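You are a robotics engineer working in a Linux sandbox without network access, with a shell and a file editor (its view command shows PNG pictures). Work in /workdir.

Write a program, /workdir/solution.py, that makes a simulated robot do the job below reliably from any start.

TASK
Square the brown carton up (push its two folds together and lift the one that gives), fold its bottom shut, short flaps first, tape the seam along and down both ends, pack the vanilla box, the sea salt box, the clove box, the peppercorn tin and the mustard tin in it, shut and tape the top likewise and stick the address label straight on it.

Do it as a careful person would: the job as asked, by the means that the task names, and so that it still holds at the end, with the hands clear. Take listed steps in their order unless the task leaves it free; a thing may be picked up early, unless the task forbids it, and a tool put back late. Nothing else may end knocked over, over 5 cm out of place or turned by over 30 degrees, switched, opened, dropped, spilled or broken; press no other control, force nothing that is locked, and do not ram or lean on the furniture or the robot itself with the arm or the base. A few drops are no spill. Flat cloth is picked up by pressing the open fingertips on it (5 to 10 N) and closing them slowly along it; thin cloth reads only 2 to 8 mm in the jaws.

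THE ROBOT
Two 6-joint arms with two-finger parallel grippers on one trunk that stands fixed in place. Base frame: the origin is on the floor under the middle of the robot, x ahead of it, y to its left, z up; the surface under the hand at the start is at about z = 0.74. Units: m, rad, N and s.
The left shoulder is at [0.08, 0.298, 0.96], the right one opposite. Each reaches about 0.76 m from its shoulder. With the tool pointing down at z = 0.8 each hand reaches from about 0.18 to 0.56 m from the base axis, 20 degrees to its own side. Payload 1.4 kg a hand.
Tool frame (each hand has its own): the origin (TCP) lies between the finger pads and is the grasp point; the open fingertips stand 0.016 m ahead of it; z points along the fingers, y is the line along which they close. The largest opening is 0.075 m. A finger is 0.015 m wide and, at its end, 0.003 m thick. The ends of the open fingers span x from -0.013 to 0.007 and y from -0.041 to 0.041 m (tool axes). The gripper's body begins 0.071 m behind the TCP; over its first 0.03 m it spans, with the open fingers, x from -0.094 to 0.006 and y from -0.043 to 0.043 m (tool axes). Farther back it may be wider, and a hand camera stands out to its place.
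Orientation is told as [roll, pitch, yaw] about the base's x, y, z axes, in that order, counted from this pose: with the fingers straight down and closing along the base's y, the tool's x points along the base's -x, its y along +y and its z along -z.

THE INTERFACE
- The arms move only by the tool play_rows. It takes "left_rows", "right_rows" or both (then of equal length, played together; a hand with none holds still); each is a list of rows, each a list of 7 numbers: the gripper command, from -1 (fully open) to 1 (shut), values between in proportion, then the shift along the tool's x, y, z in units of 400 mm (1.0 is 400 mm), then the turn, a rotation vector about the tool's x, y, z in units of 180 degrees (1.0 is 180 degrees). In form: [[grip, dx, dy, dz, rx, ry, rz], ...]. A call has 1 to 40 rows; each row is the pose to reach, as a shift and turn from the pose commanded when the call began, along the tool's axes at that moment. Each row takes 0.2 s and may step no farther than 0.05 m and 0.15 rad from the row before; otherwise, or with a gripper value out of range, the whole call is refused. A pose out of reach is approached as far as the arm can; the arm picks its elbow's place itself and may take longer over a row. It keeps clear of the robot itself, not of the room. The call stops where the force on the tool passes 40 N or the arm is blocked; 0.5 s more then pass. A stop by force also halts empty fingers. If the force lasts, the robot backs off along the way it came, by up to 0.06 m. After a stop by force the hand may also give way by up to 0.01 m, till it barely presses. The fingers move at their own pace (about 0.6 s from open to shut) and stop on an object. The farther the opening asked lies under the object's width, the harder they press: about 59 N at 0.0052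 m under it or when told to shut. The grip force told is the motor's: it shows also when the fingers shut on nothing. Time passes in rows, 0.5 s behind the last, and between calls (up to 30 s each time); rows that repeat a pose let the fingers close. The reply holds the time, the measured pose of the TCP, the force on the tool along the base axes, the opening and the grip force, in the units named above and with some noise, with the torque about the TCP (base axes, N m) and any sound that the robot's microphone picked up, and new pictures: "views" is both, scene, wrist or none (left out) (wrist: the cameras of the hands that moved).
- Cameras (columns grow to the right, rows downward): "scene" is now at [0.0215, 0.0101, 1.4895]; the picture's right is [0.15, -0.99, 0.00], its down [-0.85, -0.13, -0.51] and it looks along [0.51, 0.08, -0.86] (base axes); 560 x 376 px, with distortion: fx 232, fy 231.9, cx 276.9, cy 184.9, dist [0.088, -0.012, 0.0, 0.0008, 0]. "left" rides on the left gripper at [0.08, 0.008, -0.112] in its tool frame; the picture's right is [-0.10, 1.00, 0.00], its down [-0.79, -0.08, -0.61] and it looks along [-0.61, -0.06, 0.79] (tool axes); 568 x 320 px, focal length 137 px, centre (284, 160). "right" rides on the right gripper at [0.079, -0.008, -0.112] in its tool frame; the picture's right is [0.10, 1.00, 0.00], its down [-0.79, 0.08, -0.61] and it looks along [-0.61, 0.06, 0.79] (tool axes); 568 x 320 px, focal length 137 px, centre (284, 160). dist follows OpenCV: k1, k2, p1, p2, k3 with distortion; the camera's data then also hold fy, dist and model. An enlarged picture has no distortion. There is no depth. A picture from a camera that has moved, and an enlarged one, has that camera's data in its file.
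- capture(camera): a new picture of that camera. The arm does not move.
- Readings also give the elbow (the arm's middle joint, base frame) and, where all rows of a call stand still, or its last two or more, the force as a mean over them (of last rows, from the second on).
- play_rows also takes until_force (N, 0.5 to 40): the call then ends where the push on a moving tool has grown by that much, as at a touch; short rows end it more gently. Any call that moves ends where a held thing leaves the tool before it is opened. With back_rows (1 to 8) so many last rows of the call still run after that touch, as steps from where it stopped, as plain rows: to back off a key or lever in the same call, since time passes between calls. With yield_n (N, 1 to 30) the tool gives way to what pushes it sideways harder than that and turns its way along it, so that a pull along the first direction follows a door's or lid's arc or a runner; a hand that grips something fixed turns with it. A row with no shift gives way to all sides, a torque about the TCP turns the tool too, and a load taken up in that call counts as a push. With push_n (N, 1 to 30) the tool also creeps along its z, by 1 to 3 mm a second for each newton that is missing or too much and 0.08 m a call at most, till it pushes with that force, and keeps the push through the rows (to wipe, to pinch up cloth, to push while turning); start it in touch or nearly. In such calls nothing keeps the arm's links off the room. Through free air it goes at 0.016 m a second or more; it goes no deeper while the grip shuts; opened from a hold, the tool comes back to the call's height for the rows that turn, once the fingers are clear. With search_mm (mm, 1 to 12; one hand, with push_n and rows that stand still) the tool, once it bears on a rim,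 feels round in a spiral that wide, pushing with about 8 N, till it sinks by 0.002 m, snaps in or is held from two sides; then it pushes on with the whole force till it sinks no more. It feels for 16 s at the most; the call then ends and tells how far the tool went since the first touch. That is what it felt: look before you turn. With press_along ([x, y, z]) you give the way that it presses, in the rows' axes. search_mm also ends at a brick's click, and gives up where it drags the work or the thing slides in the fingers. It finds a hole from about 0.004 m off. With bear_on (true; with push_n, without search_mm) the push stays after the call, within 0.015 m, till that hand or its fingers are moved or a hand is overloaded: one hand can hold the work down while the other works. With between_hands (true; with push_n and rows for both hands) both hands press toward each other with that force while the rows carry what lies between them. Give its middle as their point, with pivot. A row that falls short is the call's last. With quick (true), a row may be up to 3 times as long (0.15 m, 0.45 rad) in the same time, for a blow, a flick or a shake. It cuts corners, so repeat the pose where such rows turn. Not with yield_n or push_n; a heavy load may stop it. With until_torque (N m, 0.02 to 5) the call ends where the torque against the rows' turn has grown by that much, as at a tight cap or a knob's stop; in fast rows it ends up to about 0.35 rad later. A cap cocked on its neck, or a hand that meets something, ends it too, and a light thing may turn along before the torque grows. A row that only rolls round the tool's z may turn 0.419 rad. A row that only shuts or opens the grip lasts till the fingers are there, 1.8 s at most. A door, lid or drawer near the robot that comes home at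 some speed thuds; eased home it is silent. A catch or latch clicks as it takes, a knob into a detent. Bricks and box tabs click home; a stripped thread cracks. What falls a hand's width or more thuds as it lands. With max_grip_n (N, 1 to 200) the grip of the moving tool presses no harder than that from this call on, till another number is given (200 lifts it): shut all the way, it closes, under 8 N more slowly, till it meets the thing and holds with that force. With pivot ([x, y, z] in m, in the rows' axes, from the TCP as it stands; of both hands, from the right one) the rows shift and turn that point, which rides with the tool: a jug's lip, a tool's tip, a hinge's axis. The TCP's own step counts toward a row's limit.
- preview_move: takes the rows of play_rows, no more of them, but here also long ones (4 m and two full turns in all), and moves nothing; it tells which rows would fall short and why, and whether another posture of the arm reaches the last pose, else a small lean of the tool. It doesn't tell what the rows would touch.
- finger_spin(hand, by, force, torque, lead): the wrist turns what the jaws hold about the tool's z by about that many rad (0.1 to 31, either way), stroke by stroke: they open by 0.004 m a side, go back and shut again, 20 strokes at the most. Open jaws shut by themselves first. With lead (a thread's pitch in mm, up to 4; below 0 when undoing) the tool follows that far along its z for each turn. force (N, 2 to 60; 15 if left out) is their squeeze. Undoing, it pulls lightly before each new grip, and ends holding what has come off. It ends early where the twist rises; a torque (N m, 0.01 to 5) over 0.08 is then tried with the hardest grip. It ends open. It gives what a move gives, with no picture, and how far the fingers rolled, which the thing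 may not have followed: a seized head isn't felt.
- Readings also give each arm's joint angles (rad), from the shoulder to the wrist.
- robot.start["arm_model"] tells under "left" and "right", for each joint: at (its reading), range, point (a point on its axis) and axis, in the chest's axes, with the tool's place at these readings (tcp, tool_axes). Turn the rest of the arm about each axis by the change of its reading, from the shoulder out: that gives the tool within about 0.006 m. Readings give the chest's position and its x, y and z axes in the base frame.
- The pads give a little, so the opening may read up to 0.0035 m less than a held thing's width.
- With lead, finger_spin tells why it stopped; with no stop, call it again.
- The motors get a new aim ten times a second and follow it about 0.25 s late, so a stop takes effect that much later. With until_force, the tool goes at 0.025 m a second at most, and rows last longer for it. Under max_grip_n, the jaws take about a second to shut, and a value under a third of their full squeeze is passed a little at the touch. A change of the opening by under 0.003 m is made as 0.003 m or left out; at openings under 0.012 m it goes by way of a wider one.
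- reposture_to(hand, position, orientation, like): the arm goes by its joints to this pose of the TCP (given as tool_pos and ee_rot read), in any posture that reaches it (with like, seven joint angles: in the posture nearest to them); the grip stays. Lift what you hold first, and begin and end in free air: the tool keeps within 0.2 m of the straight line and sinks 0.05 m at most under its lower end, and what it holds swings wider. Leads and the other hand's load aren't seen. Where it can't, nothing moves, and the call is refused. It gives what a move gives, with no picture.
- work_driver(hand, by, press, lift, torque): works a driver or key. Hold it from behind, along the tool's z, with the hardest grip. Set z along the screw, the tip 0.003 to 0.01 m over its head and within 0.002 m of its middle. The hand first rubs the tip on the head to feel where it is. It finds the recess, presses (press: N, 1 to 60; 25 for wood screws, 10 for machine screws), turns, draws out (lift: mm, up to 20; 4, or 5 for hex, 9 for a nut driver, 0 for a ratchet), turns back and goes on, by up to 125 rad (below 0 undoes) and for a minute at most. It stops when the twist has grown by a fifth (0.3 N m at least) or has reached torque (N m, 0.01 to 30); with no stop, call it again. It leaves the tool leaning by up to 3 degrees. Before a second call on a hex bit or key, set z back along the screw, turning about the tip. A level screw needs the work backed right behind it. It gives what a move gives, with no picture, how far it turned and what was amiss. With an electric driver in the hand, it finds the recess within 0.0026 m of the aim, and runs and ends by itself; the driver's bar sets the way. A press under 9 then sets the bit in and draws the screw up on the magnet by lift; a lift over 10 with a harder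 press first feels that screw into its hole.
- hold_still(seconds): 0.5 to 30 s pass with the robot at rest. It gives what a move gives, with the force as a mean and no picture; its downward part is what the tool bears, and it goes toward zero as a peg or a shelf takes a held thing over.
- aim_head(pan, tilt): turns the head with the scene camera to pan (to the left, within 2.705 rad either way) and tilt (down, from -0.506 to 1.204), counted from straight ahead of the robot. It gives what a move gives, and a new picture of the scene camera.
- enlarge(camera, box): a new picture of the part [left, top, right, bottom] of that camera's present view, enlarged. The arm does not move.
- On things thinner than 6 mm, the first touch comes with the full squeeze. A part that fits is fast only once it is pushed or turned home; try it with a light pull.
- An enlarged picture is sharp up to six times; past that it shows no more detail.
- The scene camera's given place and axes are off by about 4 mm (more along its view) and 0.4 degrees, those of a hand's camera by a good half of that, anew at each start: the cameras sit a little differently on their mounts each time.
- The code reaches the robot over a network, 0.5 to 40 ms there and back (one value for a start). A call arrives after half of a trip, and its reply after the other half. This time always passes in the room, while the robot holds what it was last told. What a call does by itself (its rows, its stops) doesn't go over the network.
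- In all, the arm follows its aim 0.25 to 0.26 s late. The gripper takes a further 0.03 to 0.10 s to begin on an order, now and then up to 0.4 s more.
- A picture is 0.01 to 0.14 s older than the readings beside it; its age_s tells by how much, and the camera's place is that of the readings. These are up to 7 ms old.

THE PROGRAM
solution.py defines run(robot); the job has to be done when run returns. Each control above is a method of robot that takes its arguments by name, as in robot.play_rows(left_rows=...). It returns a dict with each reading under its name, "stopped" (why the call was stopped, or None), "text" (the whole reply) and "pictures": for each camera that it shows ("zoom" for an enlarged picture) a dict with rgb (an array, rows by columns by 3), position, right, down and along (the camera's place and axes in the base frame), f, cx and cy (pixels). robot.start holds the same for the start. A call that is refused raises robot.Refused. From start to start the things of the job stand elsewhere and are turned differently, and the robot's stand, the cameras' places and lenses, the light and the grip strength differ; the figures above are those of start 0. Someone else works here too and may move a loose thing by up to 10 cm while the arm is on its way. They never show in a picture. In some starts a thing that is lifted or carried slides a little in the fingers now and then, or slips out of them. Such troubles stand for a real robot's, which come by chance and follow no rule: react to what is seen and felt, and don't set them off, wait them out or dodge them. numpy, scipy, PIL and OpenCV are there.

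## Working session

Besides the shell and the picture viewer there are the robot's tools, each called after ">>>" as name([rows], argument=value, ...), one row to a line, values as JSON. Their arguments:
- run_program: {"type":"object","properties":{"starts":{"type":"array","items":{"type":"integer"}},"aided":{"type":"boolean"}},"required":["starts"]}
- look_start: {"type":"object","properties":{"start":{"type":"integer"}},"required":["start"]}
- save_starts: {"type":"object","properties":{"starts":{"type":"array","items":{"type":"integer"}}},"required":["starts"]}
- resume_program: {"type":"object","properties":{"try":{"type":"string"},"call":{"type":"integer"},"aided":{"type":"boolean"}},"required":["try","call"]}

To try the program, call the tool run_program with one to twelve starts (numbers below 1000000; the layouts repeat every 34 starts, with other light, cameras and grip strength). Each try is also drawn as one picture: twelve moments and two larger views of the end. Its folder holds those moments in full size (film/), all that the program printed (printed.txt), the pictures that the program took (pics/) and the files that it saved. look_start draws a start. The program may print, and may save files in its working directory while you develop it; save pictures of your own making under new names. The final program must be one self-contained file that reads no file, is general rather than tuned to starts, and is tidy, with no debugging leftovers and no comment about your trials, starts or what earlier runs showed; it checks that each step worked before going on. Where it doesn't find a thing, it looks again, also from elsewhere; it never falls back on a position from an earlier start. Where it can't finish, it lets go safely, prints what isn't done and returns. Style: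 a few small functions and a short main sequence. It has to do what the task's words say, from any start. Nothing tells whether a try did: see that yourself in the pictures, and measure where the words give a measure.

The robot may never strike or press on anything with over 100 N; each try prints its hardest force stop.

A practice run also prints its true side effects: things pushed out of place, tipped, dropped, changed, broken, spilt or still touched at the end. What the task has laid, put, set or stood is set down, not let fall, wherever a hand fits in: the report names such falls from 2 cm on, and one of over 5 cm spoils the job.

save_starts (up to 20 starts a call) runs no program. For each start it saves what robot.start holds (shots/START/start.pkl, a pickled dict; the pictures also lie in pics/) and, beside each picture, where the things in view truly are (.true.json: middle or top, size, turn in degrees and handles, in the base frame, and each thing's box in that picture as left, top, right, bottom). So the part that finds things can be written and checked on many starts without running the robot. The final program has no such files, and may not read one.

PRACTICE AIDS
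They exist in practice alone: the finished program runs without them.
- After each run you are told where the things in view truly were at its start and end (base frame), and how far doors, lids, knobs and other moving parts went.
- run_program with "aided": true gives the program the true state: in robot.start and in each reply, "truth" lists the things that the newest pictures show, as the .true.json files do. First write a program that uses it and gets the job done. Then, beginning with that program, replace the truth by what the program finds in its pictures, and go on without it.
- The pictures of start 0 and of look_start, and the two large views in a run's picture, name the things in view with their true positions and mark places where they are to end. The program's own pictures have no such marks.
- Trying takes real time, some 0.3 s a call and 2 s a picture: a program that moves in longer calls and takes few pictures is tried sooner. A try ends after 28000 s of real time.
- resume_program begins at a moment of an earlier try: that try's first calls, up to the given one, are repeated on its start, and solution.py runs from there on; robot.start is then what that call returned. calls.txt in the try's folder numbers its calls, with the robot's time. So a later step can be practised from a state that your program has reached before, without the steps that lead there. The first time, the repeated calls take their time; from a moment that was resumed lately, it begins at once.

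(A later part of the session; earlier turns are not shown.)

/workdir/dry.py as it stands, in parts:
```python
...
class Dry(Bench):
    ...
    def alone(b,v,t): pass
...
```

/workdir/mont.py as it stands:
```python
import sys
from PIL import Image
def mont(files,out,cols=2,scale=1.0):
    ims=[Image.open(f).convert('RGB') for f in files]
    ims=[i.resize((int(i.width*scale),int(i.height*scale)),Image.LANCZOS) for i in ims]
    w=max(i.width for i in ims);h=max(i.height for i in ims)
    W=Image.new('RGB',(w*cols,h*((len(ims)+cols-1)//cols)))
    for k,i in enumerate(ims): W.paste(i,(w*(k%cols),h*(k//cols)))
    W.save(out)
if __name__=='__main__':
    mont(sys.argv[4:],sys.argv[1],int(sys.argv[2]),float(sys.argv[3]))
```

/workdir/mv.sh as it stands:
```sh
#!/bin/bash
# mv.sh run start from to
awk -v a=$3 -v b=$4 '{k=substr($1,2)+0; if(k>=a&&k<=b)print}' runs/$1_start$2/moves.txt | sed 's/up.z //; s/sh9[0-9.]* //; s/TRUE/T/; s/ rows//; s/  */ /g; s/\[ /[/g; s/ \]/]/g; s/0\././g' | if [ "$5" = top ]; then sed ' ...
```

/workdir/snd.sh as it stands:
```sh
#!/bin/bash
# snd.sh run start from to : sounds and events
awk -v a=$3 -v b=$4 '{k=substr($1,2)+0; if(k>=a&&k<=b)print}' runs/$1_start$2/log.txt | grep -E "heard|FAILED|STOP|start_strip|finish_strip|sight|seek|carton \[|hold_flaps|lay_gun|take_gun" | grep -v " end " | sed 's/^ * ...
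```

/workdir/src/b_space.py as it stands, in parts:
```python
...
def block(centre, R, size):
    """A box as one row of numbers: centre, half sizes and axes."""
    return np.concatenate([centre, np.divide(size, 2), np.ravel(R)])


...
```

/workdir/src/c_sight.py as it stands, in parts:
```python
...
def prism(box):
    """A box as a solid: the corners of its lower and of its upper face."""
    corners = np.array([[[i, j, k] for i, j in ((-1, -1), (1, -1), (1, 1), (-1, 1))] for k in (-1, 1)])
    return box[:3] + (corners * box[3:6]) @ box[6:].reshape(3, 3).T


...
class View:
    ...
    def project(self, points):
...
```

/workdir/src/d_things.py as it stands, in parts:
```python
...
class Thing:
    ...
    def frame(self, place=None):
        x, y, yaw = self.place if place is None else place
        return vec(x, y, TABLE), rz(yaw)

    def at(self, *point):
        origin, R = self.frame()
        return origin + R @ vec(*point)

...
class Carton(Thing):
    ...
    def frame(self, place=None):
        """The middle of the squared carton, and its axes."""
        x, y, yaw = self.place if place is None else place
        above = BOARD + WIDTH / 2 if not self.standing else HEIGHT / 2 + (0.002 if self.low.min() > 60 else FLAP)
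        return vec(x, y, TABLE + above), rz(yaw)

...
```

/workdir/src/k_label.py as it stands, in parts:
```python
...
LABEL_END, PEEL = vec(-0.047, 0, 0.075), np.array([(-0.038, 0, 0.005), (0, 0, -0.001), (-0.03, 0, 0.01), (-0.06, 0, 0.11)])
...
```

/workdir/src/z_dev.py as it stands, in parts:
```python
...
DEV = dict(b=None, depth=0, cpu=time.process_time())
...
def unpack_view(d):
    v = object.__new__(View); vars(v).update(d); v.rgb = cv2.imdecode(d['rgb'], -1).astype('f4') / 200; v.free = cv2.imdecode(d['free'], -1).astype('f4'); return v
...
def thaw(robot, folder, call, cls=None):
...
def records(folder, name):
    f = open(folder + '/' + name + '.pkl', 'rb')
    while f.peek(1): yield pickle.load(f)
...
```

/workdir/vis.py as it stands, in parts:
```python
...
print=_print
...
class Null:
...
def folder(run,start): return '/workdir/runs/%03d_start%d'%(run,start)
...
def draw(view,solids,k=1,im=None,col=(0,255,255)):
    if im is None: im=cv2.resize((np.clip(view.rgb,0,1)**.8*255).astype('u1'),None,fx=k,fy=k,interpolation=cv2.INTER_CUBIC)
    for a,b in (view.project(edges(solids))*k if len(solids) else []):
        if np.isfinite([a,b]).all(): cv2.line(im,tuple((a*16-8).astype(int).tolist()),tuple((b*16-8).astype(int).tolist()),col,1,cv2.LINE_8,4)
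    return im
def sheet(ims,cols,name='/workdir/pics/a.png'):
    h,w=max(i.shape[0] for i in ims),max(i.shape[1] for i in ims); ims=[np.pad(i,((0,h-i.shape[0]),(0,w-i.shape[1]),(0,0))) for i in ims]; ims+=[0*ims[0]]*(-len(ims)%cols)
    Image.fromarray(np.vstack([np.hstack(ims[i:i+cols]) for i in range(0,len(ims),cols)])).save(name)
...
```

View /workdir/pics/a.png

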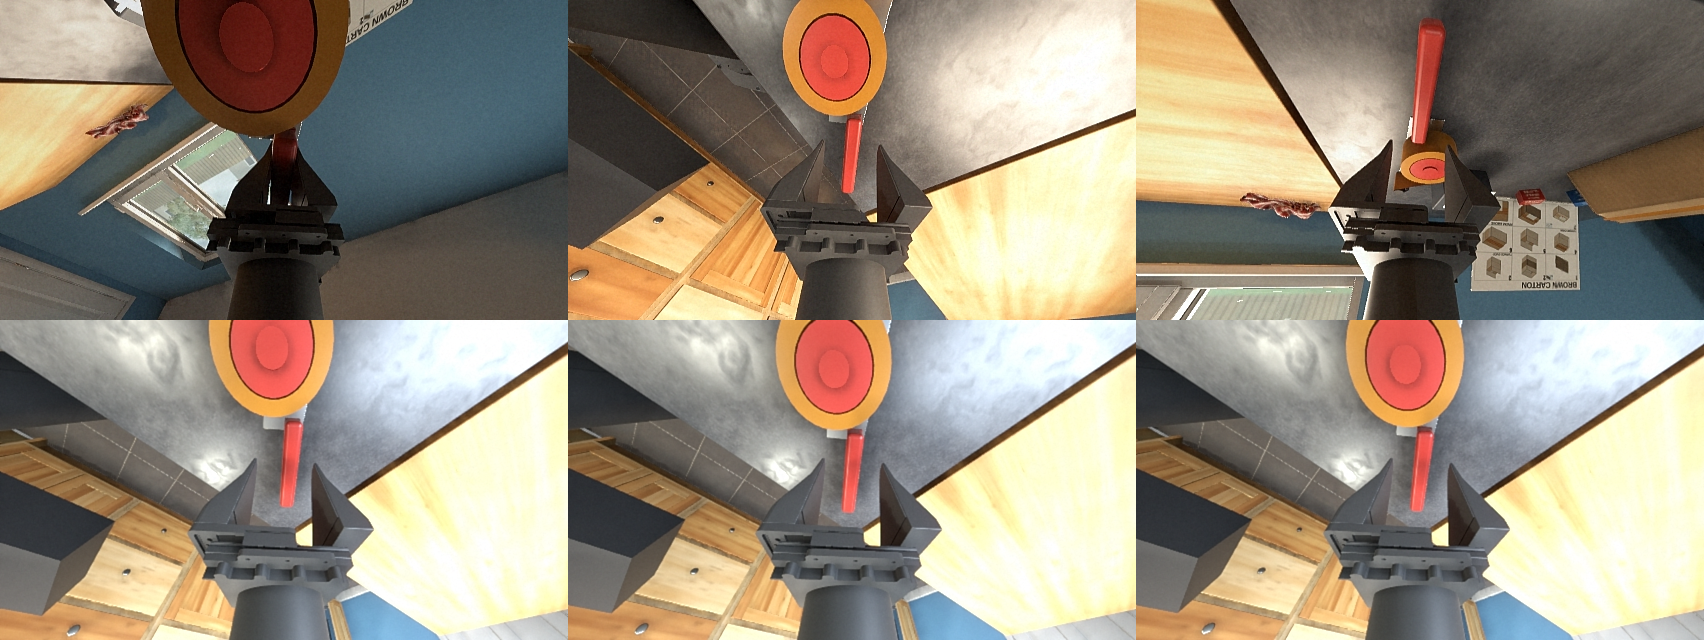

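```bash
cd /workdir
cat src/k_label.py; sed -n '/s fetch_label/,$p' runs/064_start94/log.txt | grep -v "end \|Trying\|let_go" | sed 's/^ *//; s/  */ /g' | cut -c1-200 | head -24
```

```text
# ---------------------------------------------------------------- the label

PINCH, PINCHED = vec(-0.003, 0, 0.016), np.column_stack([Z, -X, -Y])
LABEL_END, PEEL = vec(-0.047, 0, 0.075), np.array([(-0.038, 0, 0.005), (0, 0, -0.001), (-0.03, 0, 0.01), (-0.06, 0, 0.11)])


def find_label(view, end, axes, spread):
    """Fit the label to a view, near a guess of its pinched end and its axes; spread is how far
    it may be shifted along these and turned about two of them. Gives end and axes, or None."""
    pose = lambda n: (end + axes @ n[:3], axes @ rz(n[3]) @ ry(n[4]))
    sheet = lambda end, axes: [prism(block(end + axes @ (0.047 * X), axes, (0.114, 0.076, 0.0004)))]
    image = view.closed(white(view), end, 0.008)
    numbers, met = match(lambda n: [(view, sheet(*pose(n)))], [image], np.zeros(5), np.array(spread), (0.02, *CLOSING_IN))
    return pose(numbers) if met[0] > 0.45 and view.contrast(image, sheet(*pose(numbers))) > 0.3 else None


def label_in_scene(bench, end, axes, spread):
    return find_label(bench.zoom(end + grid((-0.06, 0.15), (-0.08, 0.08), [0]) @ axes.T), end, axes, spread)


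def peeling(bench, carton):
    """The best tool axes, in the label's frame, for pinching and peeling it beside a carton, with their score."""
    bench.right.tip, g, F = PINCH, grid((-8, 0, 8), (45, 52, 60)), bench.label.frame()[1]
    axes, places = attitude(g[:, 0], g[:, 1], -90), np.broadcast_to(bench.label.at(*LABEL_END) + PEEL @ F.T, (len(g), 4, 3))
    score = rate(bench.right, places, F @ axes[:, None].repeat(4, 1), 0.04, bench.boxes(bench.carton) + carton.boxes(), 0.03)
    score += (g[:, 1] - 60) / 40 - np.abs(g[:, 0]) / 16
    return score.max(), axes[score.argmax()]


def take_label(bench, label, deeper):
    """Pinch the end of the label that stands out of the feeder, and peel it off."""
    hand, axes, end, F = bench.right, peeling(bench, bench.carton)[1], label.at(*LABEL_END), label.frame()[1]
    bench.approach({hand: way(end + F @ PEEL[0], F @ axes, opening=0.04)})
    seen = find_label(bench.alone(bench.glance(hand), label), end, F, (0.01, 0.01, 0.008, 10, 0.01))
    if not seen:
        raise Failed('the label is not where it was')
    at, off, up = (way(seen[0] + seen[1] @ (step + deeper * X), seen[1] @ axes) for step in PEEL[1:])
    bench.move({hand: at}, 0.05)
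    bench.settle(hand)
    bench.move({hand: [way(opening=0.02, rows=3), way(opening=SHUT, rows=5)]})
    if hand.width > 0.003:
        bench.move({hand: [way(opening=0.03, rows=3), off]}, 0.05)
        raise Failed('the fingers met the feeder')
    bench.move({hand: [off, up]}, 0.05)


def on_flap(carton, y, z):
    """A point over the middle line of the label's place on the near top flap."""
    return carton.at(-0.027, y, 0.0535 + z)


def labelling(bench, carton, askew=0.0):
    """The best way for the right hand to roll the label down from its far end on: a score and waypoints."""
    angles, leans = vec(60, 40, 30, 20, 10, 0) * DEG, vec(65, 60, 55, 50)
    places = np.array([on_flap(carton, 0.094 * np.cos(a) - 0.057, 0.005 + 0.094 * np.sin(a)) for a in angles])
    axes = np.repeat(carton.frame()[1] @ attitude(-90, leans, -90)[:, None] @ ry(askew), len(places), 1)
    score = rate(bench.right, np.broadcast_to(places, axes.shape[:-1]), axes, 0.02, fixtures(bench)) - (65 - leans) / 20
    return score.max(), [way(p, R) for p, R in zip(places, axes[score.argmax()])]


def wiping(bench, carton):
    """The best way for the left hand down on the label's far end, clear of the right hand, and along the label: a score and waypoints."""
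    bench.left.tip, g = vec(0, 0, 0.016), grid(range(-180, -149, 5), range(50, 69, 6))
    places = np.array([on_flap(carton, y, z) for y, z in ((-0.045, 0.04), (-0.045, 0.003), (0.05, 0.003))])
    axes = np.repeat(carton.frame()[1] @ attitude(g[:, 0], g[:, 1])[:, None], len(places), 1)
    score = rate(bench.left, np.broadcast_to(places, axes.shape[:-1]), axes, SHUT, fixtures(bench)) - (((g - (-180, 56)) / 20) ** 2).sum(1)
    return score.max(), [way(p, R) for p, R in zip(places, axes[score.argmax()])]


def choose_labelling_place(bench):
    """Choose where the carton stands to be labelled; it points away from the robot, which keeps the arms apart."""
    places = bench.carton.place * vec(1, 1, 0) + grid(vec(-0.04, -0.02, 0), vec(-0.06, -0.04, -0.02, 0, 0.02), [82])
    room = np.min([distance(places * vec(1, 1, 0) + 0.8 * Z, box) for box in fixtures(bench)[1:]], 0)
    cartons = [bench.carton.but(place=place) for place in places]
    score = np.array([min(peeling(bench, carton)[0], 1.5) + min(labelling(bench, carton)[0], 2.4) + min(wiping(bench, carton)[0], 2.2) for carton in cartons])
    score += 100 * np.minimum(room - 0.16, 0) + 100 * np.minimum(bench.inside(places) - 0.11, 0) - np.abs(places - bench.carton.place) @ vec(8, 8, 0)
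    return places[score.argmax()]


def fetch_label(bench, label, depths):
    """Take the label and see how it lies in the fingers; gives the waypoints that roll it down."""
    hand, carton = bench.right, bench.carton
    take_label(bench, label, next(depths))
    hand.load = np.array([[-0.003 + x, 0, z, 0.02] for x in (-0.025, 0.025) for z in (0.046, 0.096)])
    over_carton = way(on_flap(carton, 0.07, 0.085), carton.frame()[1] @ attitude(-90, 75, -90))
    for point in over_carton, way(vec(0.5, -0.25, 1.0), attitude(0, 80, -90)):
        bench.approach({hand: point})
        end, R = hand.pose()
        seen = label_in_scene(bench, end, R @ PINCHED, (0.005, 0.005, 0.002, 5, 8))
        if seen:
            bench.approach({hand: over_carton})
            hand.tip, across = PINCH + (seen[0] - end) @ R * vec(1, 0, 1), seen[1][:, 1] @ R
            return labelling(bench, carton, np.arctan2(-across[2], -across[0]) / DEG)[1]
    hand.load = np.zeros((0, 4))
    raise Failed('the hand did not get the label')


def stick_label(bench, arc):
    """Lay the label on the near top flap, along the seam, and wipe it on."""
    (left, right), carton = bench.hands, bench.carton
    F = carton.frame()[1]
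    bench.move({right: arc}, 0.04)
    right.load = np.zeros((0, 4))
    above, down, end = wiping(bench, carton)[1]
    bench.approach({left: dict(above, opening=SHUT)})
    bench.move({left: [down, way(push=-9 * Z, rows=3)]}, 0.05)
    free = arc[-1]['p'] + 0.01 * arc[-1]['R'][:, 1] * np.sign(arc[-1]['R'][2, 1])
    bench.move({right: [way(free, opening=0.02, rows=4), way(free + 0.04 * F @ Y), way(free + F @ vec(-0.09, 0.05, 0.04))]}, 0.05)
    bench.park(right)
    bench.move({left: end}, 0.04)
    lift_off(bench, left)
    bench.see_carton()
    axes = carton.frame()[1] @ rz(-90)
    seen = label_in_scene(bench, on_flap(carton, 0.047, 0), axes, (0.015, 0.01, 0.001, 8, 0.01))
    if not seen or seen[1][:, 0] @ axes[:, 0] < np.cos(8 * DEG):
        raise Failed('the label does not lie straight on the carton')
#786 1792s fetch_label address label .
#786 1792s take_label address label 0
#789 1797s find_label (array([-12.455, -3.398, 3.691]), array([ 0. , -0. , 0.389]), array([ 0.571, -0.348, 0.819])) ([0.588, -0.35, 0.815], -94.0, 0)
#796 1809s find_label None ([0.588, -0.35, 0.815], -94.0, 0)
#799 1812s find_label None ([0.588, -0.35, 0.815], -94.0, 0)
#799 1812s FAILED fetch_label the hand did not get the label
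#806 1822s seek addr(-5,4,0)
#806 1822s fetch_label address label .
#806 1822s take_label address label 0.003
#809 1828s find_label (array([-13.085, -3.254, 3.529]), array([ 0. , -0. , 0.767]), array([ 0.57 , -0.347, 0.819])) ([0.588, -0.35, 0.815], -94.0, 0)
#816 1840s find_label None ([0.588, -0.35, 0.815], -94.0, 0)
#819 1844s find_label None ([0.588, -0.35, 0.815], -94.0, 0)
#819 1844s FAILED fetch_label the hand did not get the label
#827 1856s seek addr(-5,4,0)
#827 1856s fetch_label address label .
#827 1856s take_label address label -0.003
#830 1862s find_label (array([-11.795, -5.9 , 3.64 ]), array([ 0. , -0. , 0.68]), array([ 0.571, -0.35 , 0.819])) ([0.588, -0.35, 0.815], -94.0, 0)
#837 1874s find_label None ([0.588, -0.35, 0.815], -94.0, 0)
#840 1877s find_label None ([0.588, -0.35, 0.815], -94.0, 0)
#840 1877s FAILED fetch_label the hand did not get the label
#848 1890s seek addr(-5,4,0)
#848 1890s fetch_label address label .
#848 1890s take_label address label 0.006
#851 1895s find_label (array([-12.986, -5.745, 3.508]), array([ 0. , -0. , 0.458]), array([ 0.57 , -0.35 , 0.819])) ([0.588, -0.35, 0.815], -94.0, 0)
```

```bash
cd /workdir && grep -A1 "s take_label" runs/064_start*/log.txt runs/058_start*/log.txt | grep find_label | sed 's/runs.//; s/.log.txt-//; s/array//g; s/  */ /g; s/#[0-9]* [0-9]*s find_label//' | cut -c1-150; grep -c "did not get the label" runs/058_start*/log.txt | tr '\n' ' '; ./mv.sh 064 94 787 795 | sed 's/L\[[^]]*\] e\[[^]]*\] w[0-9]* //; s/T\[.*//'; ./mv.sh 064 100 1 9999 | sed 's/L\[[^]]*\] e\[[^]]*\] w[0-9]* //; s/T\[.*//' | awk '{k=substr($1,2)+0} k>=508&&k<=516'; grep "s take_label" runs/064_start100/log.txt
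```

```text
064_start100  (([-9.293, -4.053, 1.861]), ([ 0. , -0. , 0.023]), ([ 0.651, -0.293, 0.817])) ([0.662, -0.29, 0.815], -90.0, 0)
064_start100  (([-5.674, -5.134, -1.77 ]), ([-0. , -0. , -0.05]), ([ 0.654, -0.294, 0.813])) ([0.662, -0.29, 0.815], -90.0, 0)
064_start74  (([-1.251, -1.998, -1.833]), ([-0. , 0. , 0.095]), ([ 0.516, -0.355, 0.813])) ([0.522, -0.359, 0.815], -86.0, 0)
064_start76  (([ 5.351, 1.155, -6.358]), ([ 0. , 0. , -0.428]), ([ 0.6 , -0.273, 0.809])) ([0.6, -0.275, 0.815], -90.0, 0)
064_start79  (([-0.655, -3.643, -3.751]), ([ 0. , -0. , 0.158]), ([ 0.611, -0.41 , 0.811])) ([0.619, -0.408, 0.815], -92.0, 0)
064_start80  (([-2.834, -0.643, 1.698]), ([-0. , -0. , -0.208]), ([ 0.586, -0.268, 0.817])) ([0.589, -0.274, 0.815], -120.0, 0)
064_start85  (([-1.021, -1.081, -3.118]), ([-0. , -0. , -0.037]), ([ 0.622, -0.305, 0.812])) ([0.632, -0.305, 0.815], -80.0, 0)
064_start94  (([-12.455, -3.398, 3.691]), ([ 0. , -0. , 0.389]), ([ 0.571, -0.348, 0.819])) ([0.588, -0.35, 0.815], -94.0, 0)
064_start94  (([-13.085, -3.254, 3.529]), ([ 0. , -0. , 0.767]), ([ 0.57 , -0.347, 0.819])) ([0.588, -0.35, 0.815], -94.0, 0)
064_start94  (([-11.795, -5.9 , 3.64 ]), ([ 0. , -0. , 0.68]), ([ 0.571, -0.35 , 0.819])) ([0.588, -0.35, 0.815], -94.0, 0)
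064_start94  (([-12.986, -5.745, 3.508]), ([ 0. , -0. , 0.458]), ([ 0.57 , -0.35 , 0.819])) ([0.588, -0.35, 0.815], -94.0, 0)
064_start94  (([-12.921, -5.793, 3.53 ]), ([ 0. , -0. , 0.435]), ([ 0.57 , -0.35 , 0.819])) ([0.588, -0.35, 0.815], -94.0, 0)
058_start68  (([ 7.23 , -0.408, -7.937]), ([-0. , 0. , 0.144]), ([ 0.551, -0.276, 0.807])) ([0.55, -0.275, 0.815], -90.0, 0)
058_start69  (([-0.725, -0.739, -2.888]), ([-0. , -0. , -0.188]), ([ 0.54 , -0.257, 0.812])) ([0.55, -0.255, 0.815], -85.0, 0)
058_start71  (([-5.705, -0.825, -0.398]), ([ 0. , -0. , 0.317]), ([ 0.449, -0.316, 0.815])) ([0.462, -0.317, 0.815], -74.0, 0)
058_start72  (([ 2.94 , -2.808, -3.4 ]), ([ 0. , 0. , -0.034]), ([ 0.674, -0.262, 0.812])) ([0.678, -0.262, 0.815], -80.0, 0)
058_start73  (([ 3.355, -3.613, -3.737]), ([ 0. , 0. , -0.384]), ([ 0.522, -0.252, 0.811])) ([0.516, -0.251, 0.815], -86.0, 0)
058_start77  (([-0.99 , -1.917, 1.334]), ([-0. , -0. , -0.205]), ([ 0.471, -0.3 , 0.816])) ([0.474, -0.295, 0.815], -87.0, 0)
058_start81  (([ 3.96 , -1.959, -3.732]), ([ 0. , -0. , 0.472]), ([ 0.591, -0.331, 0.811])) ([0.6, -0.325, 0.815], -90.0, 0)
058_start81  (([ 5.431, 1.371, -3.658]), ([-0. , 0. , 0.218]), ([ 0.597, -0.33 , 0.811])) ([0.604, -0.326, 0.815], -93.0, 0)
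058_start90  (([ 3.547, 2.682, -6.355]), ([-0. , 0. , 0.324]), ([ 0.599, -0.176, 0.809])) ([0.598, -0.181, 0.815], -95.0, 0)
058_start97  (([ 2.205, 0.937, -6.965]), ([-0. , 0. , 0.375]), ([ 0.564, -0.306, 0.808])) ([0.568, -0.308, 0.815], -100.0, 0)
runs/058_start68/log.txt:2 runs/058_start69/log.txt:0 runs/058_start71/log.txt:0 runs/058_start72/log.txt:0 runs/058_start73/log.txt:0 runs/058_start77/log.txt:0 runs/058_start81/log.txt:2 runs/058_start87/log.txt:0 runs/058_start90/log.txt:0 runs/058_start91/log.txt:0 runs/058_start97/log.txt:0 runs/058_start99/log.txt:0 #787 1796s 16 R[.499 -.339 .817] e[1 1 -3] w40 F[2 0 1] F[0 0 3] 
#788 1797s 2 R[.496 -.34 .817] e[-2 0 -3] w40 F[2 0 1] F[1 0 -3] 
#790 1798s 3 R[.522 -.349 .818] e[-1 -4 1] w40 F[2 0 2] F[-3 1 2] 
#791 1799s 2 R[.523 -.344 .816] e[-1 2 -2] w40 F[1 -1 1] F[-1 0 0] 
#792 1802s 8 R[.523 -.343 .815] e[-1 2 -2] w0 F[1 0 0] F[-1 -1 2] 
#793 1805s 15 R[.461 -.341 .926] e[-2 1 -3] w0 F[1 0 1] F[0 -1 -2] 
#794 1808s 10 R[.413 .001 .932] e[-6 1 1] w0 F[1 0 1] F[-1 -4 1] 
#795 1809s 2 R[.422 -.003 .933] e[3 -3 2] w0 F[1 0 1] F[-1 -3 1] 
#509 1265s 14 R[.575 -.287 .823] e[0 1 3] w40 F[1 0 1] F[-1 -1 3] 
#510 1266s 2 R[.574 -.288 .818] e[-1 1 -2] w40 F[0 0 1] F[1 0 3] 
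#512 1267s 3 R[.603 -.294 .815] e[-1 -2 -1] w40 F[2 -1 1] F[-4 0 2] 
#513 1268s 2 R[.603 -.293 .812] e[-1 0 -4] w40 F[1 0 2] F[-1 0 -1] 
#514 1270s 8 R[.603 -.293 .811] e[-1 -1 -5] w0 F[1 0 1] F[-1 0 -1] 
#515 1274s 15 R[.542 -.291 .923] e[-2 1 -4] w0 F[2 0 1] F[2 0 -2] 
#516 1277s 12 R[.414 -.006 .931] e[-2 2 0] w0 F[0 1 1] F[-1 0 2] 
  #508 1261s take_label address label 0
  #528 1292s take_label address label 0.003
```

```bash
cd /workdir && cat > t2.py <<'E'
from vis import *
ims=[]
for run,st in ((64,94),(64,100),(64,76),(58,68),(58,97),(64,74)):
    f=folder(run,st); n0=[n for n,name,_ in records(f,'states') if name=='take_label'][0]
    n,kind,v,s=[r for r in records(f,'views') if r[0]>n0 and r[1]=='glance'][0]
    b=DEV['b']=thaw(Null(),f,s); v=b.alone(unpack_view(v),b.label); L=b.label; end,F=L.at(*LABEL_END),L.frame()[1]
    seen=_find_label(v,end,F,(0.01,0.01,0.008,10,0.01)); sheet_=lambda end, axes: [prism(block(end + axes @ (0.047 * X), axes, (0.114, 0.076, 0.0004)))]
    k=3; im=draw(v,sheet_(*seen),k); c=(v.project(seen[0][None]+.03*F@X)[0]*k).astype(int)
    ims.append(im[max(0,c[1]-190):c[1]+190,max(0,c[0]-230):c[0]+230]); print(st,(seen[0]-end)@F*1e3,(v.place-seen[0])@F)
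sheet(ims,3)
E
python t2.py; grep -n "def seek" -A16 src/c_sight.py; grep -n "def closed" -A8 src/c_sight.py; grep -n "CLOSING_IN =" src/*.py
```

```text
132:    def seek(self, image, pixels, normals, reach):
133-        """Where, within reach along the normals, the image falls most steeply, and by how much."""
134-        steps = np.linspace(-1.5, 1.5, 49)
135-        line = pixels[:, None] + (reach[:, None] * steps)[..., None] * normals[:, None]
136-        values, free = self.sample(image, line), self.sample(self.free, line)
137-        fall = ndimage.correlate1d(values, vec(1, 2, 3, 3, 3, 0, -3, -3, -3, -2, -1) / 12, axis=1)
138-        fall = np.where(ndimage.minimum_filter1d(free, 11, axis=1) > 0.99, fall, 0)
139-        best = 8 + (fall * (1 - 0.3 * steps ** 2))[:, 8:-8].argmax(1)
140-        a, b, c = (fall[np.arange(len(best)), best + k] for k in (-1, 0, 1))
141-        return reach * (steps[best] + np.clip((a - c) / np.minimum(2 * (a - 2 * b + c), -1e-9), -1, 1) / 16), b
142-
143-
144-def match(model, images, guess, spread, reaches, start=None):
145-    """Adjust the numbers of a model until its outlines lie on the edges of some images.
146-
147-    model(numbers) gives a view and a list of solids for each image. The search narrows through
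148-    reaches (m). Returns the numbers and, for each image, the part of the outline that met an edge."""
107:    def closed(self, image, point, size):
108-        """An image without the print and gaps that are smaller than size at this point."""
109-        width = 2 * int(min(size * self.scale(point), 30) / 2) + 1
110-        return cv2.morphologyEx(image, cv2.MORPH_CLOSE, cv2.getStructuringElement(cv2.MORPH_ELLIPSE, (width, width)))
111-
112-    def contrast(self, image, solids):
113-        """How much more of an image lies on some solids than round them."""
114-        inside = self.paint(solids)
115-        within, around = ((image * self.free * k).sum() / max((self.free * k).sum(), 1) for k in (inside, cv2.dilate(inside, np.ones((9, 9), np.uint8)) - inside))
src/c_sight.py:6:CLOSING_IN = (0.012, 0.008, 0.005, 0.004, 0.004)Traceback (most recent call last):
  File "/workdir/t2.py", line 7, in <module>
    seen=_find_label(v,end,F,(0.01,0.01,0.008,10,0.01)); sheet_=lambda end, axes: [prism(block(end + axes @ (0.047 * X), axes, (0.114, 0.076, 0.0004)))]
         ^^^^^^^^^^^
NameError: name '_find_label' is not defined. Did you mean: 'find_label'?
```

View /workdir/pics/a.png

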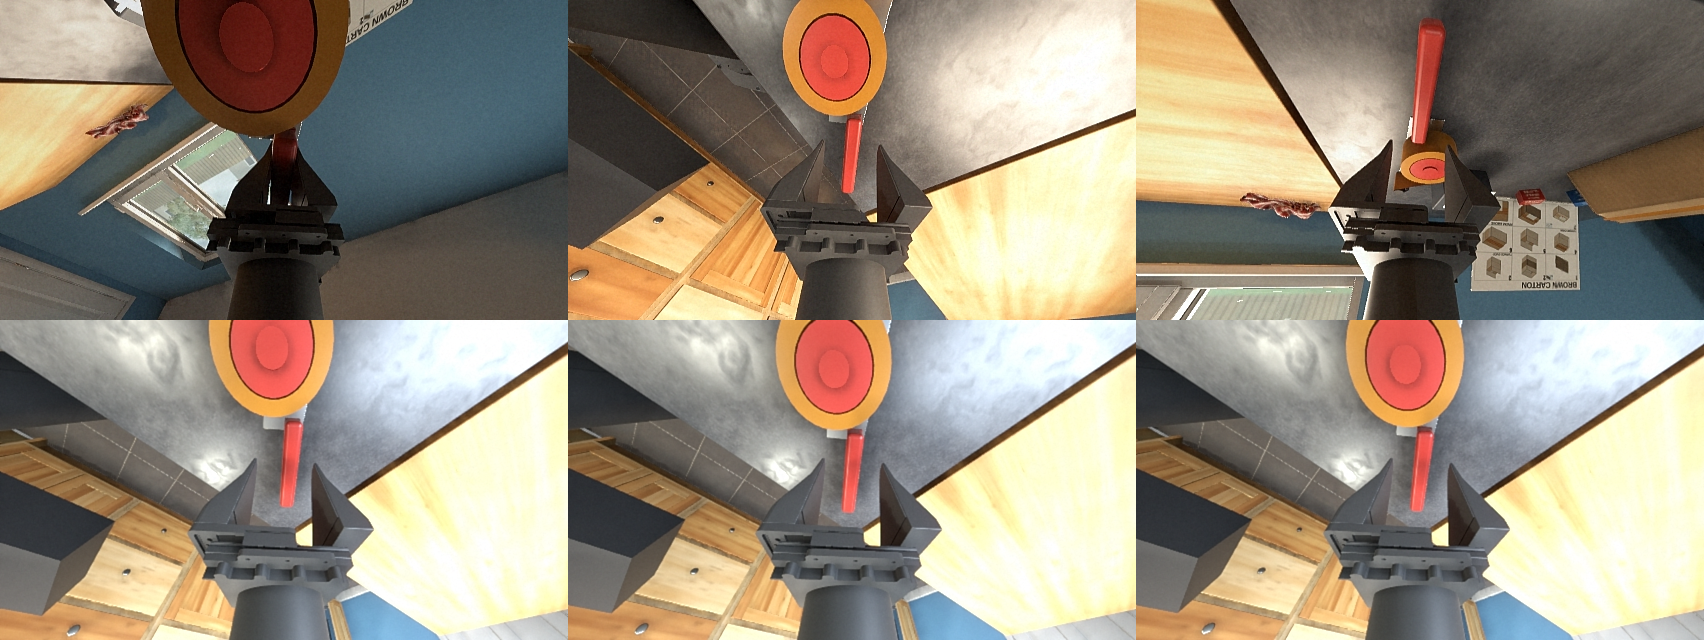

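```bash
cd /workdir && sed -i 's/_find_label/find_label/' t2.py && python t2.py
```

```text
94 [-12.51   -3.409   3.704] [-0.135 -0.078  0.069]
100 [-9.3   -4.047  1.856] [-0.14  -0.077  0.066]
76 [ 5.355  1.154 -6.36 ] [-0.149 -0.081  0.081]
68 [ 7.219 -0.41  -7.932] [-0.153 -0.082  0.083]
97 [ 2.173  0.923 -6.95 ] [-0.149 -0.084  0.08 ]
74 [-1.251 -1.999 -1.832] [-0.135 -0.077  0.091]
```

View /workdir/pics/a.png

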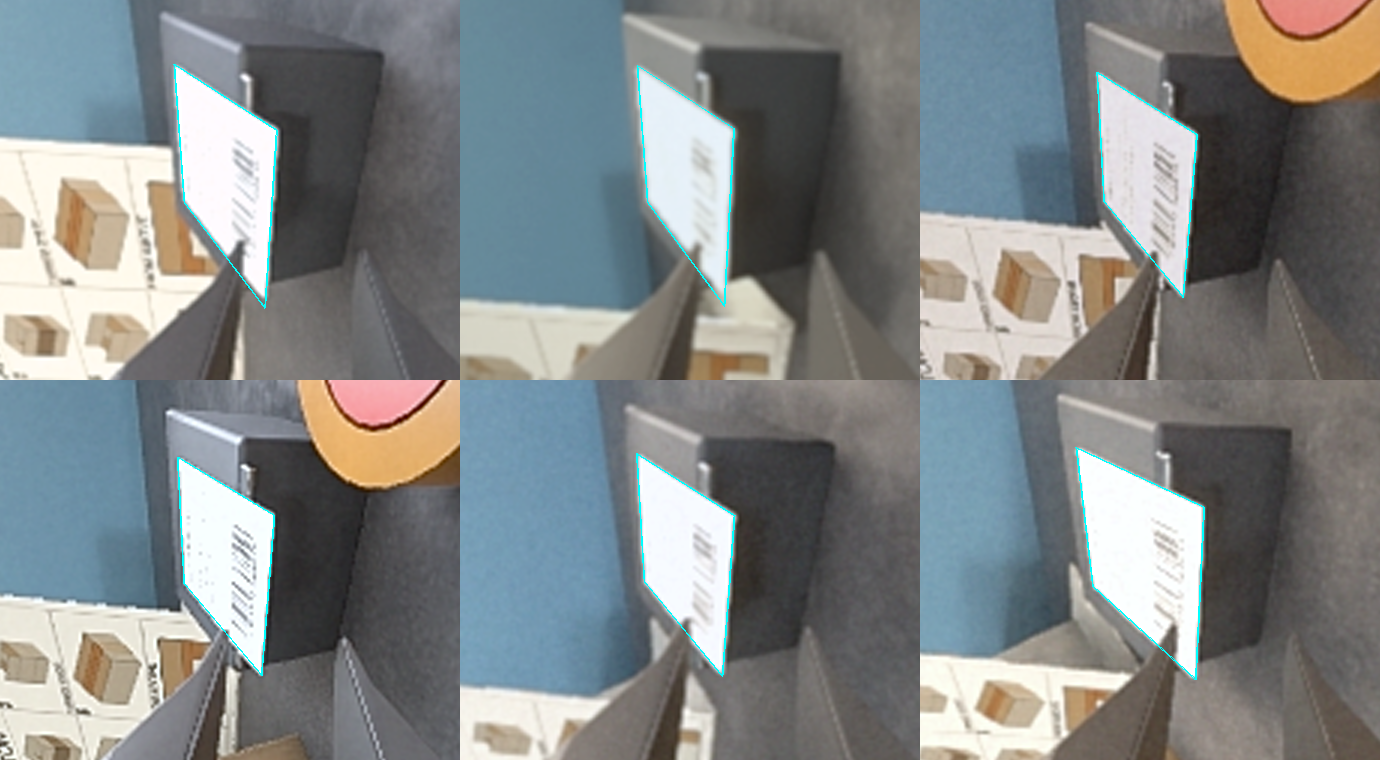

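```bash
cd /workdir && grep -v "end \|let_go" runs/064_start83/log.txt | sed 's/^ *//; s/  */ /g; s/up.z tilt0 //; s/bot.*//; s/high \[[^]]*\]//' | cut -c1-150 | sed -n '4,400p' | grep -v "pick\|lay \|sight" | head -48
```

```text
#6 6s seek must(-7,-10,0) pepp(-8,-9,0) clov(-6,-6,1) sea (-7,-6,1) vani(-5,-7,-0)
#6 6s calibrate .
#37 75s calibrated cart [ 0.417 -0.005 5.759] tape(-3,2,1) addr(-3,1,0) vani(-3,-3,-0) sea (-4,-2,1) clov(-4,-2,-0) pepp(-5,-3,0) must(-4,-4,0) [-0. 0
#37 75s make_room .
#37 75s shift vanilla box .
#47 123s shift clove box .
#57 154s square_carton
#57 154s square_up .
#60 160s carton [ 0.417 -0.005 5.643] sh177.5  met0.98 TRUE[ 0.419 -0.004 0.819] y5.6 up+y tilt0 sh178.0 
#60 160s lay_out
#61 160s carton [ 0.417 -0.005 5.657] sh177.6  met0.98 TRUE[ 0.419 -0.004 0.819] y5.6 up+y tilt0 sh178.0 
#61 160s slide .
#74 181s carton [0.406 0.026 2.204] sh177.5  met0.99 TRUE[0.408 0.027 0.819] y2.2 up+y tilt0 sh178.0 
#74 181s slide .
#87 201s carton [0.405 0.025 1.776] sh177.5  met0.98 TRUE[0.407 0.026 0.819] y1.7 up+y tilt0 sh178.0 
#87 201s slide .
#100 221s carton [0.404 0.024 0.977] sh177.5  met0.98 TRUE[0.407 0.025 0.819] y1.0 up+y tilt0 sh178.0 
#100 221s slide .
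#113 241s carton [0.404 0.024 1.31 ] sh177.5  met0.99 TRUE[0.406 0.025 0.819] y1.3 up+y tilt0 sh178.0 
#113 241s slide .
#126 261s carton [0.403 0.024 1.226] sh177.5  met0.99 TRUE[0.406 0.025 0.819] y1.2 up+y tilt0 sh178.0 
#126 261s slide .
#139 281s carton [0.403 0.024 1.111] sh177.5  met0.99 TRUE[0.406 0.025 0.819] y1.2 up+y tilt0 sh178.0 
#139 281s open_tube 2.506563802229067 18
#147 301s FAILED open_tube the folds did not give
#147 301s FAILED square_up the folds did not give
#147 301s Trying again: the folds did not give
#152 308s square_up .
#153 308s carton [0.403 0.021 1.434] sh177.5  met0.98 TRUE[0.405 0.022 0.819] y1.5 up+y tilt0 sh178.0 
#153 308s lay_out
#154 308s carton [0.403 0.021 1.454] sh177.6  met0.98 TRUE[0.405 0.022 0.819] y1.5 up+y tilt0 sh178.0 
#154 308s slide .
#167 329s carton [0.402 0.021 1.574] sh177.5  met0.99 TRUE[0.405 0.022 0.819] y1.7 up+y tilt0 sh178.0 
#167 329s slide .
#180 349s carton [0.402 0.021 1.585] sh177.5  met0.99 TRUE[0.405 0.022 0.819] y1.7 up+y tilt0 sh178.0 
#180 349s slide .
#193 369s carton [0.402 0.02 1.654] sh177.5  met0.99 TRUE[0.405 0.021 0.819] y1.6 up+y tilt0 sh178.0 
#193 369s slide .
#206 389s carton [0.402 0.02 1.7 ] sh177.5  met0.99 TRUE[0.404 0.021 0.819] y1.7 up+y tilt0 sh178.0 
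#206 389s slide .
#219 409s carton [0.402 0.021 1.659] sh177.5  met0.99 TRUE[0.404 0.022 0.819] y1.6 up+y tilt0 sh178.0 
#219 409s slide .
#232 430s carton [0.402 0.021 1.34 ] sh177.5  met0.99 TRUE[0.404 0.022 0.819] y1.5 up+y tilt0 sh178.0 
#232 430s open_tube 2.527600418148893 22
#240 449s FAILED open_tube the folds did not give
#240 449s FAILED square_up the folds did not give
#240 449s Trying again: the folds did not give
#245 457s square_up .
```

```bash
cd /workdir && grep -v "end \|let_go" runs/064_start95/log.txt | sed 's/^ *//; s/  */ /g; s/up.z tilt0 //; s/bot.*//; s/high \[[^]]*\]//' | cut -c1-170 | sed -n '4,400p' | grep -v "pick\|lay \|sight" | head -40
```

```text
#6 6s seek must(-1,3,0) pepp(1,4,0) clov(3,2,-4) sea (-1,4,1) vani(3,4,-1)
#6 6s calibrate .
#38 70s calibrated cart(-6,2,1) tape(-4,7,1) addr(-6,6,0) vani(-9,2,-0) sea (-7,1,-0) clov(-8,3,-1) pepp(-9,2,0) must(-9,2,0) [-0.2 0.2 -0.4 2. -1.9 -1.9] [ 0.1 -0.4 0.7 
#38 70s make_room .
#38 70s shift peppercorn tin .
#48 103s shift mustard tin .
#54 124s FAILED shift the hand did not get the mustard tin
#54 124s Trying again: the hand did not get the mustard tin
#62 137s seek must(-8,1,0)
#62 137s shift mustard tin .
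#72 158s shift vanilla box .
#83 191s shift clove box .
#94 223s square_carton
#94 223s square_up .
#97 228s carton [ 0.312 -0.101 -1.367] sh177.4  met0.99 TRUE[ 0.318 -0.104 0.819] y-1.8 up+y tilt0 sh178.0 
#97 228s lay_out
#98 228s carton [ 0.312 -0.101 -1.362] sh177.6  met0.99 TRUE[ 0.318 -0.104 0.819] y-1.8 up+y tilt0 sh178.0 
#98 228s open_tube 2.414172047824536 18
#105 241s REACH right hand out of reach, approached as far as the arm can: row 2 (row 2: the arm would meet the ro
#105 241s FAILED open_tube a hand is out of reach
#105 241s FAILED square_up a hand is out of reach
#105 241s Trying again: a hand is out of reach
#110 249s square_up .
#111 249s carton [ 0.321 -0.075 -6.686] sh177.5  met0.99 TRUE[ 0.327 -0.078 0.819] y-6.9 up+y tilt0 sh178.0 
#111 249s lay_out
#112 249s carton [ 0.322 -0.075 -6.683] sh177.6  met0.98 TRUE[ 0.327 -0.078 0.819] y-6.9 up+y tilt0 sh178.0 
#112 249s slide .
#125 272s carton [ 0.38 0.025 13.546] sh176.9  met0.99 TRUE[0.388 0.022 0.819] y13.4 up+y tilt0 sh178.0 
#125 272s open_tube 3.1017877213348584 22
#141 338s carton [ 0.365 0.04 10.443] sh96.4  met0.33 TRUE[0.419 0.145 0.819] y11.1 up+y tilt0 sh155.3 
#145 343s seek cart [ 0.356 0.094 11.612]
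#146 343s carton [ 0.355 0.091 10.98 ] sh87.1  met0.29 TRUE[0.419 0.145 0.819] y10.9 up+y tilt0 sh155.3 
#146 343s FAILED square_up the carton does not look as it should
#146 343s Trying again: the carton does not look as it should
#151 353s square_up .
#152 353s carton [ 0.355 0.096 10.903] sh88.9  met0.28 TRUE[0.419 0.145 0.819] y11.1 up+y tilt0 sh155.3 
#156 357s seek cart [ 0.356 0.094 11.601]
#157 357s carton [ 0.354 0.094 11.013] sh88.3  met0.29 TRUE[0.419 0.145 0.819] y10.9 up+y tilt0 sh155.3 
#157 357s FAILED square_up the carton does not look as it should
#157 357s Trying again: the carton does not look as it should
```

```bash
cd /workdir && ./mv.sh 064 83 88 100 | sed 's/ w[0-9]*//g; s/bot.*//; s/up+y tilt0//' ; echo; ./mv.sh 064 83 140 147 | sed 's/ w[0-9]*//g; s/bot.*//; s/up+y//'; echo; ./mv.sh 064 95 101 105 | sed 's/ w[0-9]*//g; s/bot.*//; s/up+y//';  echo; ./mv.sh 064 95 128 140 | sed 's/ w[0-9]*//g; s/bot.*//; s/up+y//'; python mont.py pics/a.png 2 1 runs/064_start83/film/03*.png runs/064_start83/film/11*.png runs/064_start95/film/09*.png runs/064_start95/film/11*.png; ls runs/064_start95/film
```

```text
#88 205s 12 L[.434 .045 .788] e[2 -1 0] R[.328 -.309 1.027] e[-1 -1 1] F[-2 1 2] F[1 1 1] T[.407 .026 .819] y1.7  sh178.0 
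#89 207s 10 L[.434 .045 .788] e[2 -1 0] R[.433 -.145 .789] e[-2 0 1] F[-2 1 1] F[-1 -1 2] T[.407 .026 .819] y1.7  sh178.0 
#90 208s 2 L[.432 .045 .788] e[0 0 0] R[.434 -.144 .788] e[-1 0 0] F[-2 2 1] F[-3 -1 1] T[.407 .026 .819] y1.7  sh178.0 
#91 210s 7 L[.431 .046 .748] e[-1 0 0] R[.436 -.145 .751] e[1 0 3] F[-3 2 7] F[-1 -1 12] T[.408 .024 .821] y1.8 up+y tilt1 sh178.0 
#92 211s 1 L[.43 .045 .747] e[-1 1 -1] R[.436 -.146 .752] e[4 0 4] F[-2 1 7] F[-1 0 10] T[.407 .025 .82] y1.9 up+y tilt1 sh178.0 
#93 212s 1 L[.43 .045 .746] e[0 2 -2] R[.436 -.146 .753] e[6 1 5] F[0 2 6] F[2 1 6] T[.407 .026 .819] y1.9  sh178.0 
#94 213s 1 L[.43 .044 .746] e[1 3 -2] R[.436 -.147 .753] e[8 2 5] F[-1 2 6] F[3 2 7] T[.407 .026 .819] y1.9  sh178.0 
#95 213s 1 L[.43 .043 .746] e[2 4 -2] R[.432 -.149 .753] e[7 2 5] F[0 2 6] F[4 2 6] T[.407 .026 .819] y1.4  sh178.0 
#96 214s 1 L[.43 .043 .746] e[2 3 -2] R[.431 -.149 .752] e[6 1 4] F[1 3 6] F[4 2 6] T[.407 .025 .819] y1.1  sh178.0 
#97 216s 7 L[.429 .047 .801] e[0 4 -5] R[.43 -.15 .81] e[0 -1 -3] F[0 0 -2] F[0 0 -1] T[.407 .025 .819] y1.0  sh178.0 
#98 219s 10 L[.32 .31 1.044] e[0 0 4] R[.43 -.15 .81] e[0 -1 -2] F[1 0 3] F[0 0 -2] T[.407 .025 .819] y1.0  sh178.0 
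#99 221s 8 L[.32 .31 1.044] e[0 0 4] R[.32 -.311 1.043] e[0 -1 3] F[0 0 2] F[2 1 0] T[.407 .025 .819] y1.0  sh178.0 

#140 285s 10 L[.403 .138 .768] e[-2 1 1] R[.329 -.301 1.03] e[2 -1 4] F[-2 1 3] F[0 2 0] T[.406 .025 .819] y1.1  tilt0 sh178.0 
#141 287s 10 L[.403 .138 .766] e[-2 1 -1] R[.414 -.247 .774] e[2 -3 0] F[0 0 2] F[-4 1 2] T[.406 .025 .819] y1.1  tilt0 sh178.0 
#142 288s 2 L[.403 .137 .765] e[-2 0 -2] R[.415 -.242 .774] e[2 1 0] F[-1 0 1] F[0 0 1] T[.406 .025 .819] y1.1  tilt0 sh178.0 
#143 289s 3 L[.402 .138 .739] e[-3 1 -3] R[.415 -.242 .767] e[3 1 19] F[-1 0 2] F[-9 -2 14] T[.406 .025 .819] y1.1  tilt0 sh178.0 
#144 292s 11 L[.402 .138 .739] e[-3 1 -3] R[.403 -.203 .773] e[-5 16 4] F[-1 0 1] F[1 -1 -1] T[.406 .025 .819] y1.1  tilt0 sh178.0 
#145 293s 3 L[.397 .12 .746] e[-7 -17 4] R[.401 -.196 .776] e[-7 23 7] F[-2 1 0] F[4 -1 -3] T[.406 .021 .819] y1.4  tilt0 sh178.0 
#146 298s 19 L[.398 .116 .748] e[-7 -20 6] R[.394 -.137 .863] e[-13 17 -3] F[0 0 1] F[-2 1 0] T[.406 .021 .819] y1.4  tilt0 sh178.0 
#147 301s 12 L[.399 .121 .746] e[-6 -16 4] R[.405 -.182 .779] e[-2 14 9] F[0 -1 1] F[-1 1 1] T[.406 .021 .819] y1.4  tilt0 sh178.0 

#101 236s 2 L[.319 .013 .764] e[0 2 -3] R[.31 -.368 .772] e[0 0 -2] F[2 -2 -2] F[0 -2 -2] T[.318 -.104 .819] y-1.8  tilt0 sh178.0 
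#102 237s 3 L[.314 .017 .739] e[-5 5 -3] R[.312 -.37 .748] e[2 -2 -1] F[-1 1 3] F[0 -1 2] T[.318 -.104 .819] y-1.8  tilt0 sh178.0 
#103 239s 8 L[.314 .017 .739] e[-5 6 -3] R[.304 -.33 .755] e[-2 10 7] F[0 -1 2] F[1 -2 -2] T[.319 -.087 .819] y-2.3  tilt0 sh178.0 
#104 240s 3 L[.314 .014 .74] e[-5 2 -2] R[.304 -.328 .756] e[-3 12 7] F[1 4 1] F[0 -4 0] T[.319 -.088 .819] y-2.2  tilt0 sh178.0 

#128 279s 2 L[.356 .138 .763] e[-2 2 -4] R[.446 -.242 .771] e[-1 -8 -4] F[4 -1 -4] F[-1 2 0] T[.388 .022 .819] y13.4  tilt0 sh178.0 
#129 280s 3 L[.352 .14 .738] e[-5 4 -4] R[.446 -.24 .748] e[0 -6 -2] F[-3 3 8] F[1 -2 4] T[.388 .022 .819] y13.4  tilt0 sh178.0 
#130 282s 8 L[.352 .14 .738] e[-5 4 -4] R[.432 -.196 .757] e[-3 11 9] F[-2 2 7] F[4 -3 -2] T[.384 .039 .819] y12.8  tilt0 sh178.0 
#131 284s 3 L[.353 .138 .739] e[-4 2 -3] R[.432 -.196 .758] e[-4 12 9] F[-4 6 5] F[5 -5 -3] T[.384 .039 .819] y12.7  tilt0 sh178.0 
#132 288s 20 L[.357 .136 .739] e[0 0 -3] R[.429 -.165 .849] e[6 -10 4] F[-2 4 6] F[0 -4 -1] T[.389 .037 .82] y13.0  tilt1 sh141.8 
#133 294s 24 L[.357 .137 .738] e[0 1 -4] R[.421 -.064 .91] e[25 -19 20] F[-2 3 4] F[2 -2 0] T[.396 .039 .824] y16.7  tilt2 
#134 294s 2 L[.341 .172 .747] e[-8 4 -13] R[.421 -.064 .91] e[25 -19 20] F[2 1 -4] F[2 -1 0] T[.381 .075 .832] y17.4  tilt3 sh112.4 
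#135 297s 10 L[.306 .333 1.014] e[-14 23 -26] R[.42 -.062 .91] e[23 -17 20] F[2 1 1] F[2 0 0] T[.419 .145 .819] y11.2  tilt0 sh155.3 
#136 300s 11 L[.306 .332 1.014] e[-14 22 -26] R[.396 .049 .893] e[21 6 46] F[1 0 -2] F[-1 -1 2] T[.419 .145 .819] y11.2  tilt0 sh155.3 
#138 332s 8 L[.307 .332 1.015] e[-13 22 -25] R[.422 -.035 .917] e[31 -14 30] F[2 0 -1] F[0 0 -2] T[.419 .145 .819] y11.2  tilt0 sh155.3 
#139 336s 14 L[.307 .332 1.015] e[-13 22 -25] R[.439 -.154 .949] e[22 -24 17] F[1 0 0] F[-6 1 -1] T[.419 .145 .819] y11.3  tilt0 sh155.3 
#140 338s 8 L[.307 .332 1.015] e[-13 22 -25] R[.334 -.353 1.062] e[14 -43 22] F[1 1 0] F[3 1 3] T[.419 .145 .819] y11.1  tilt0 sh155.3 
00_0s.png
01_12s.png
02_29s.png
03_49s.png
04_70s.png
05_101s.png
06_142s.png
07_186s.png
08_228s.png
09_272s.png
10_348s.png
11_397s.png
```

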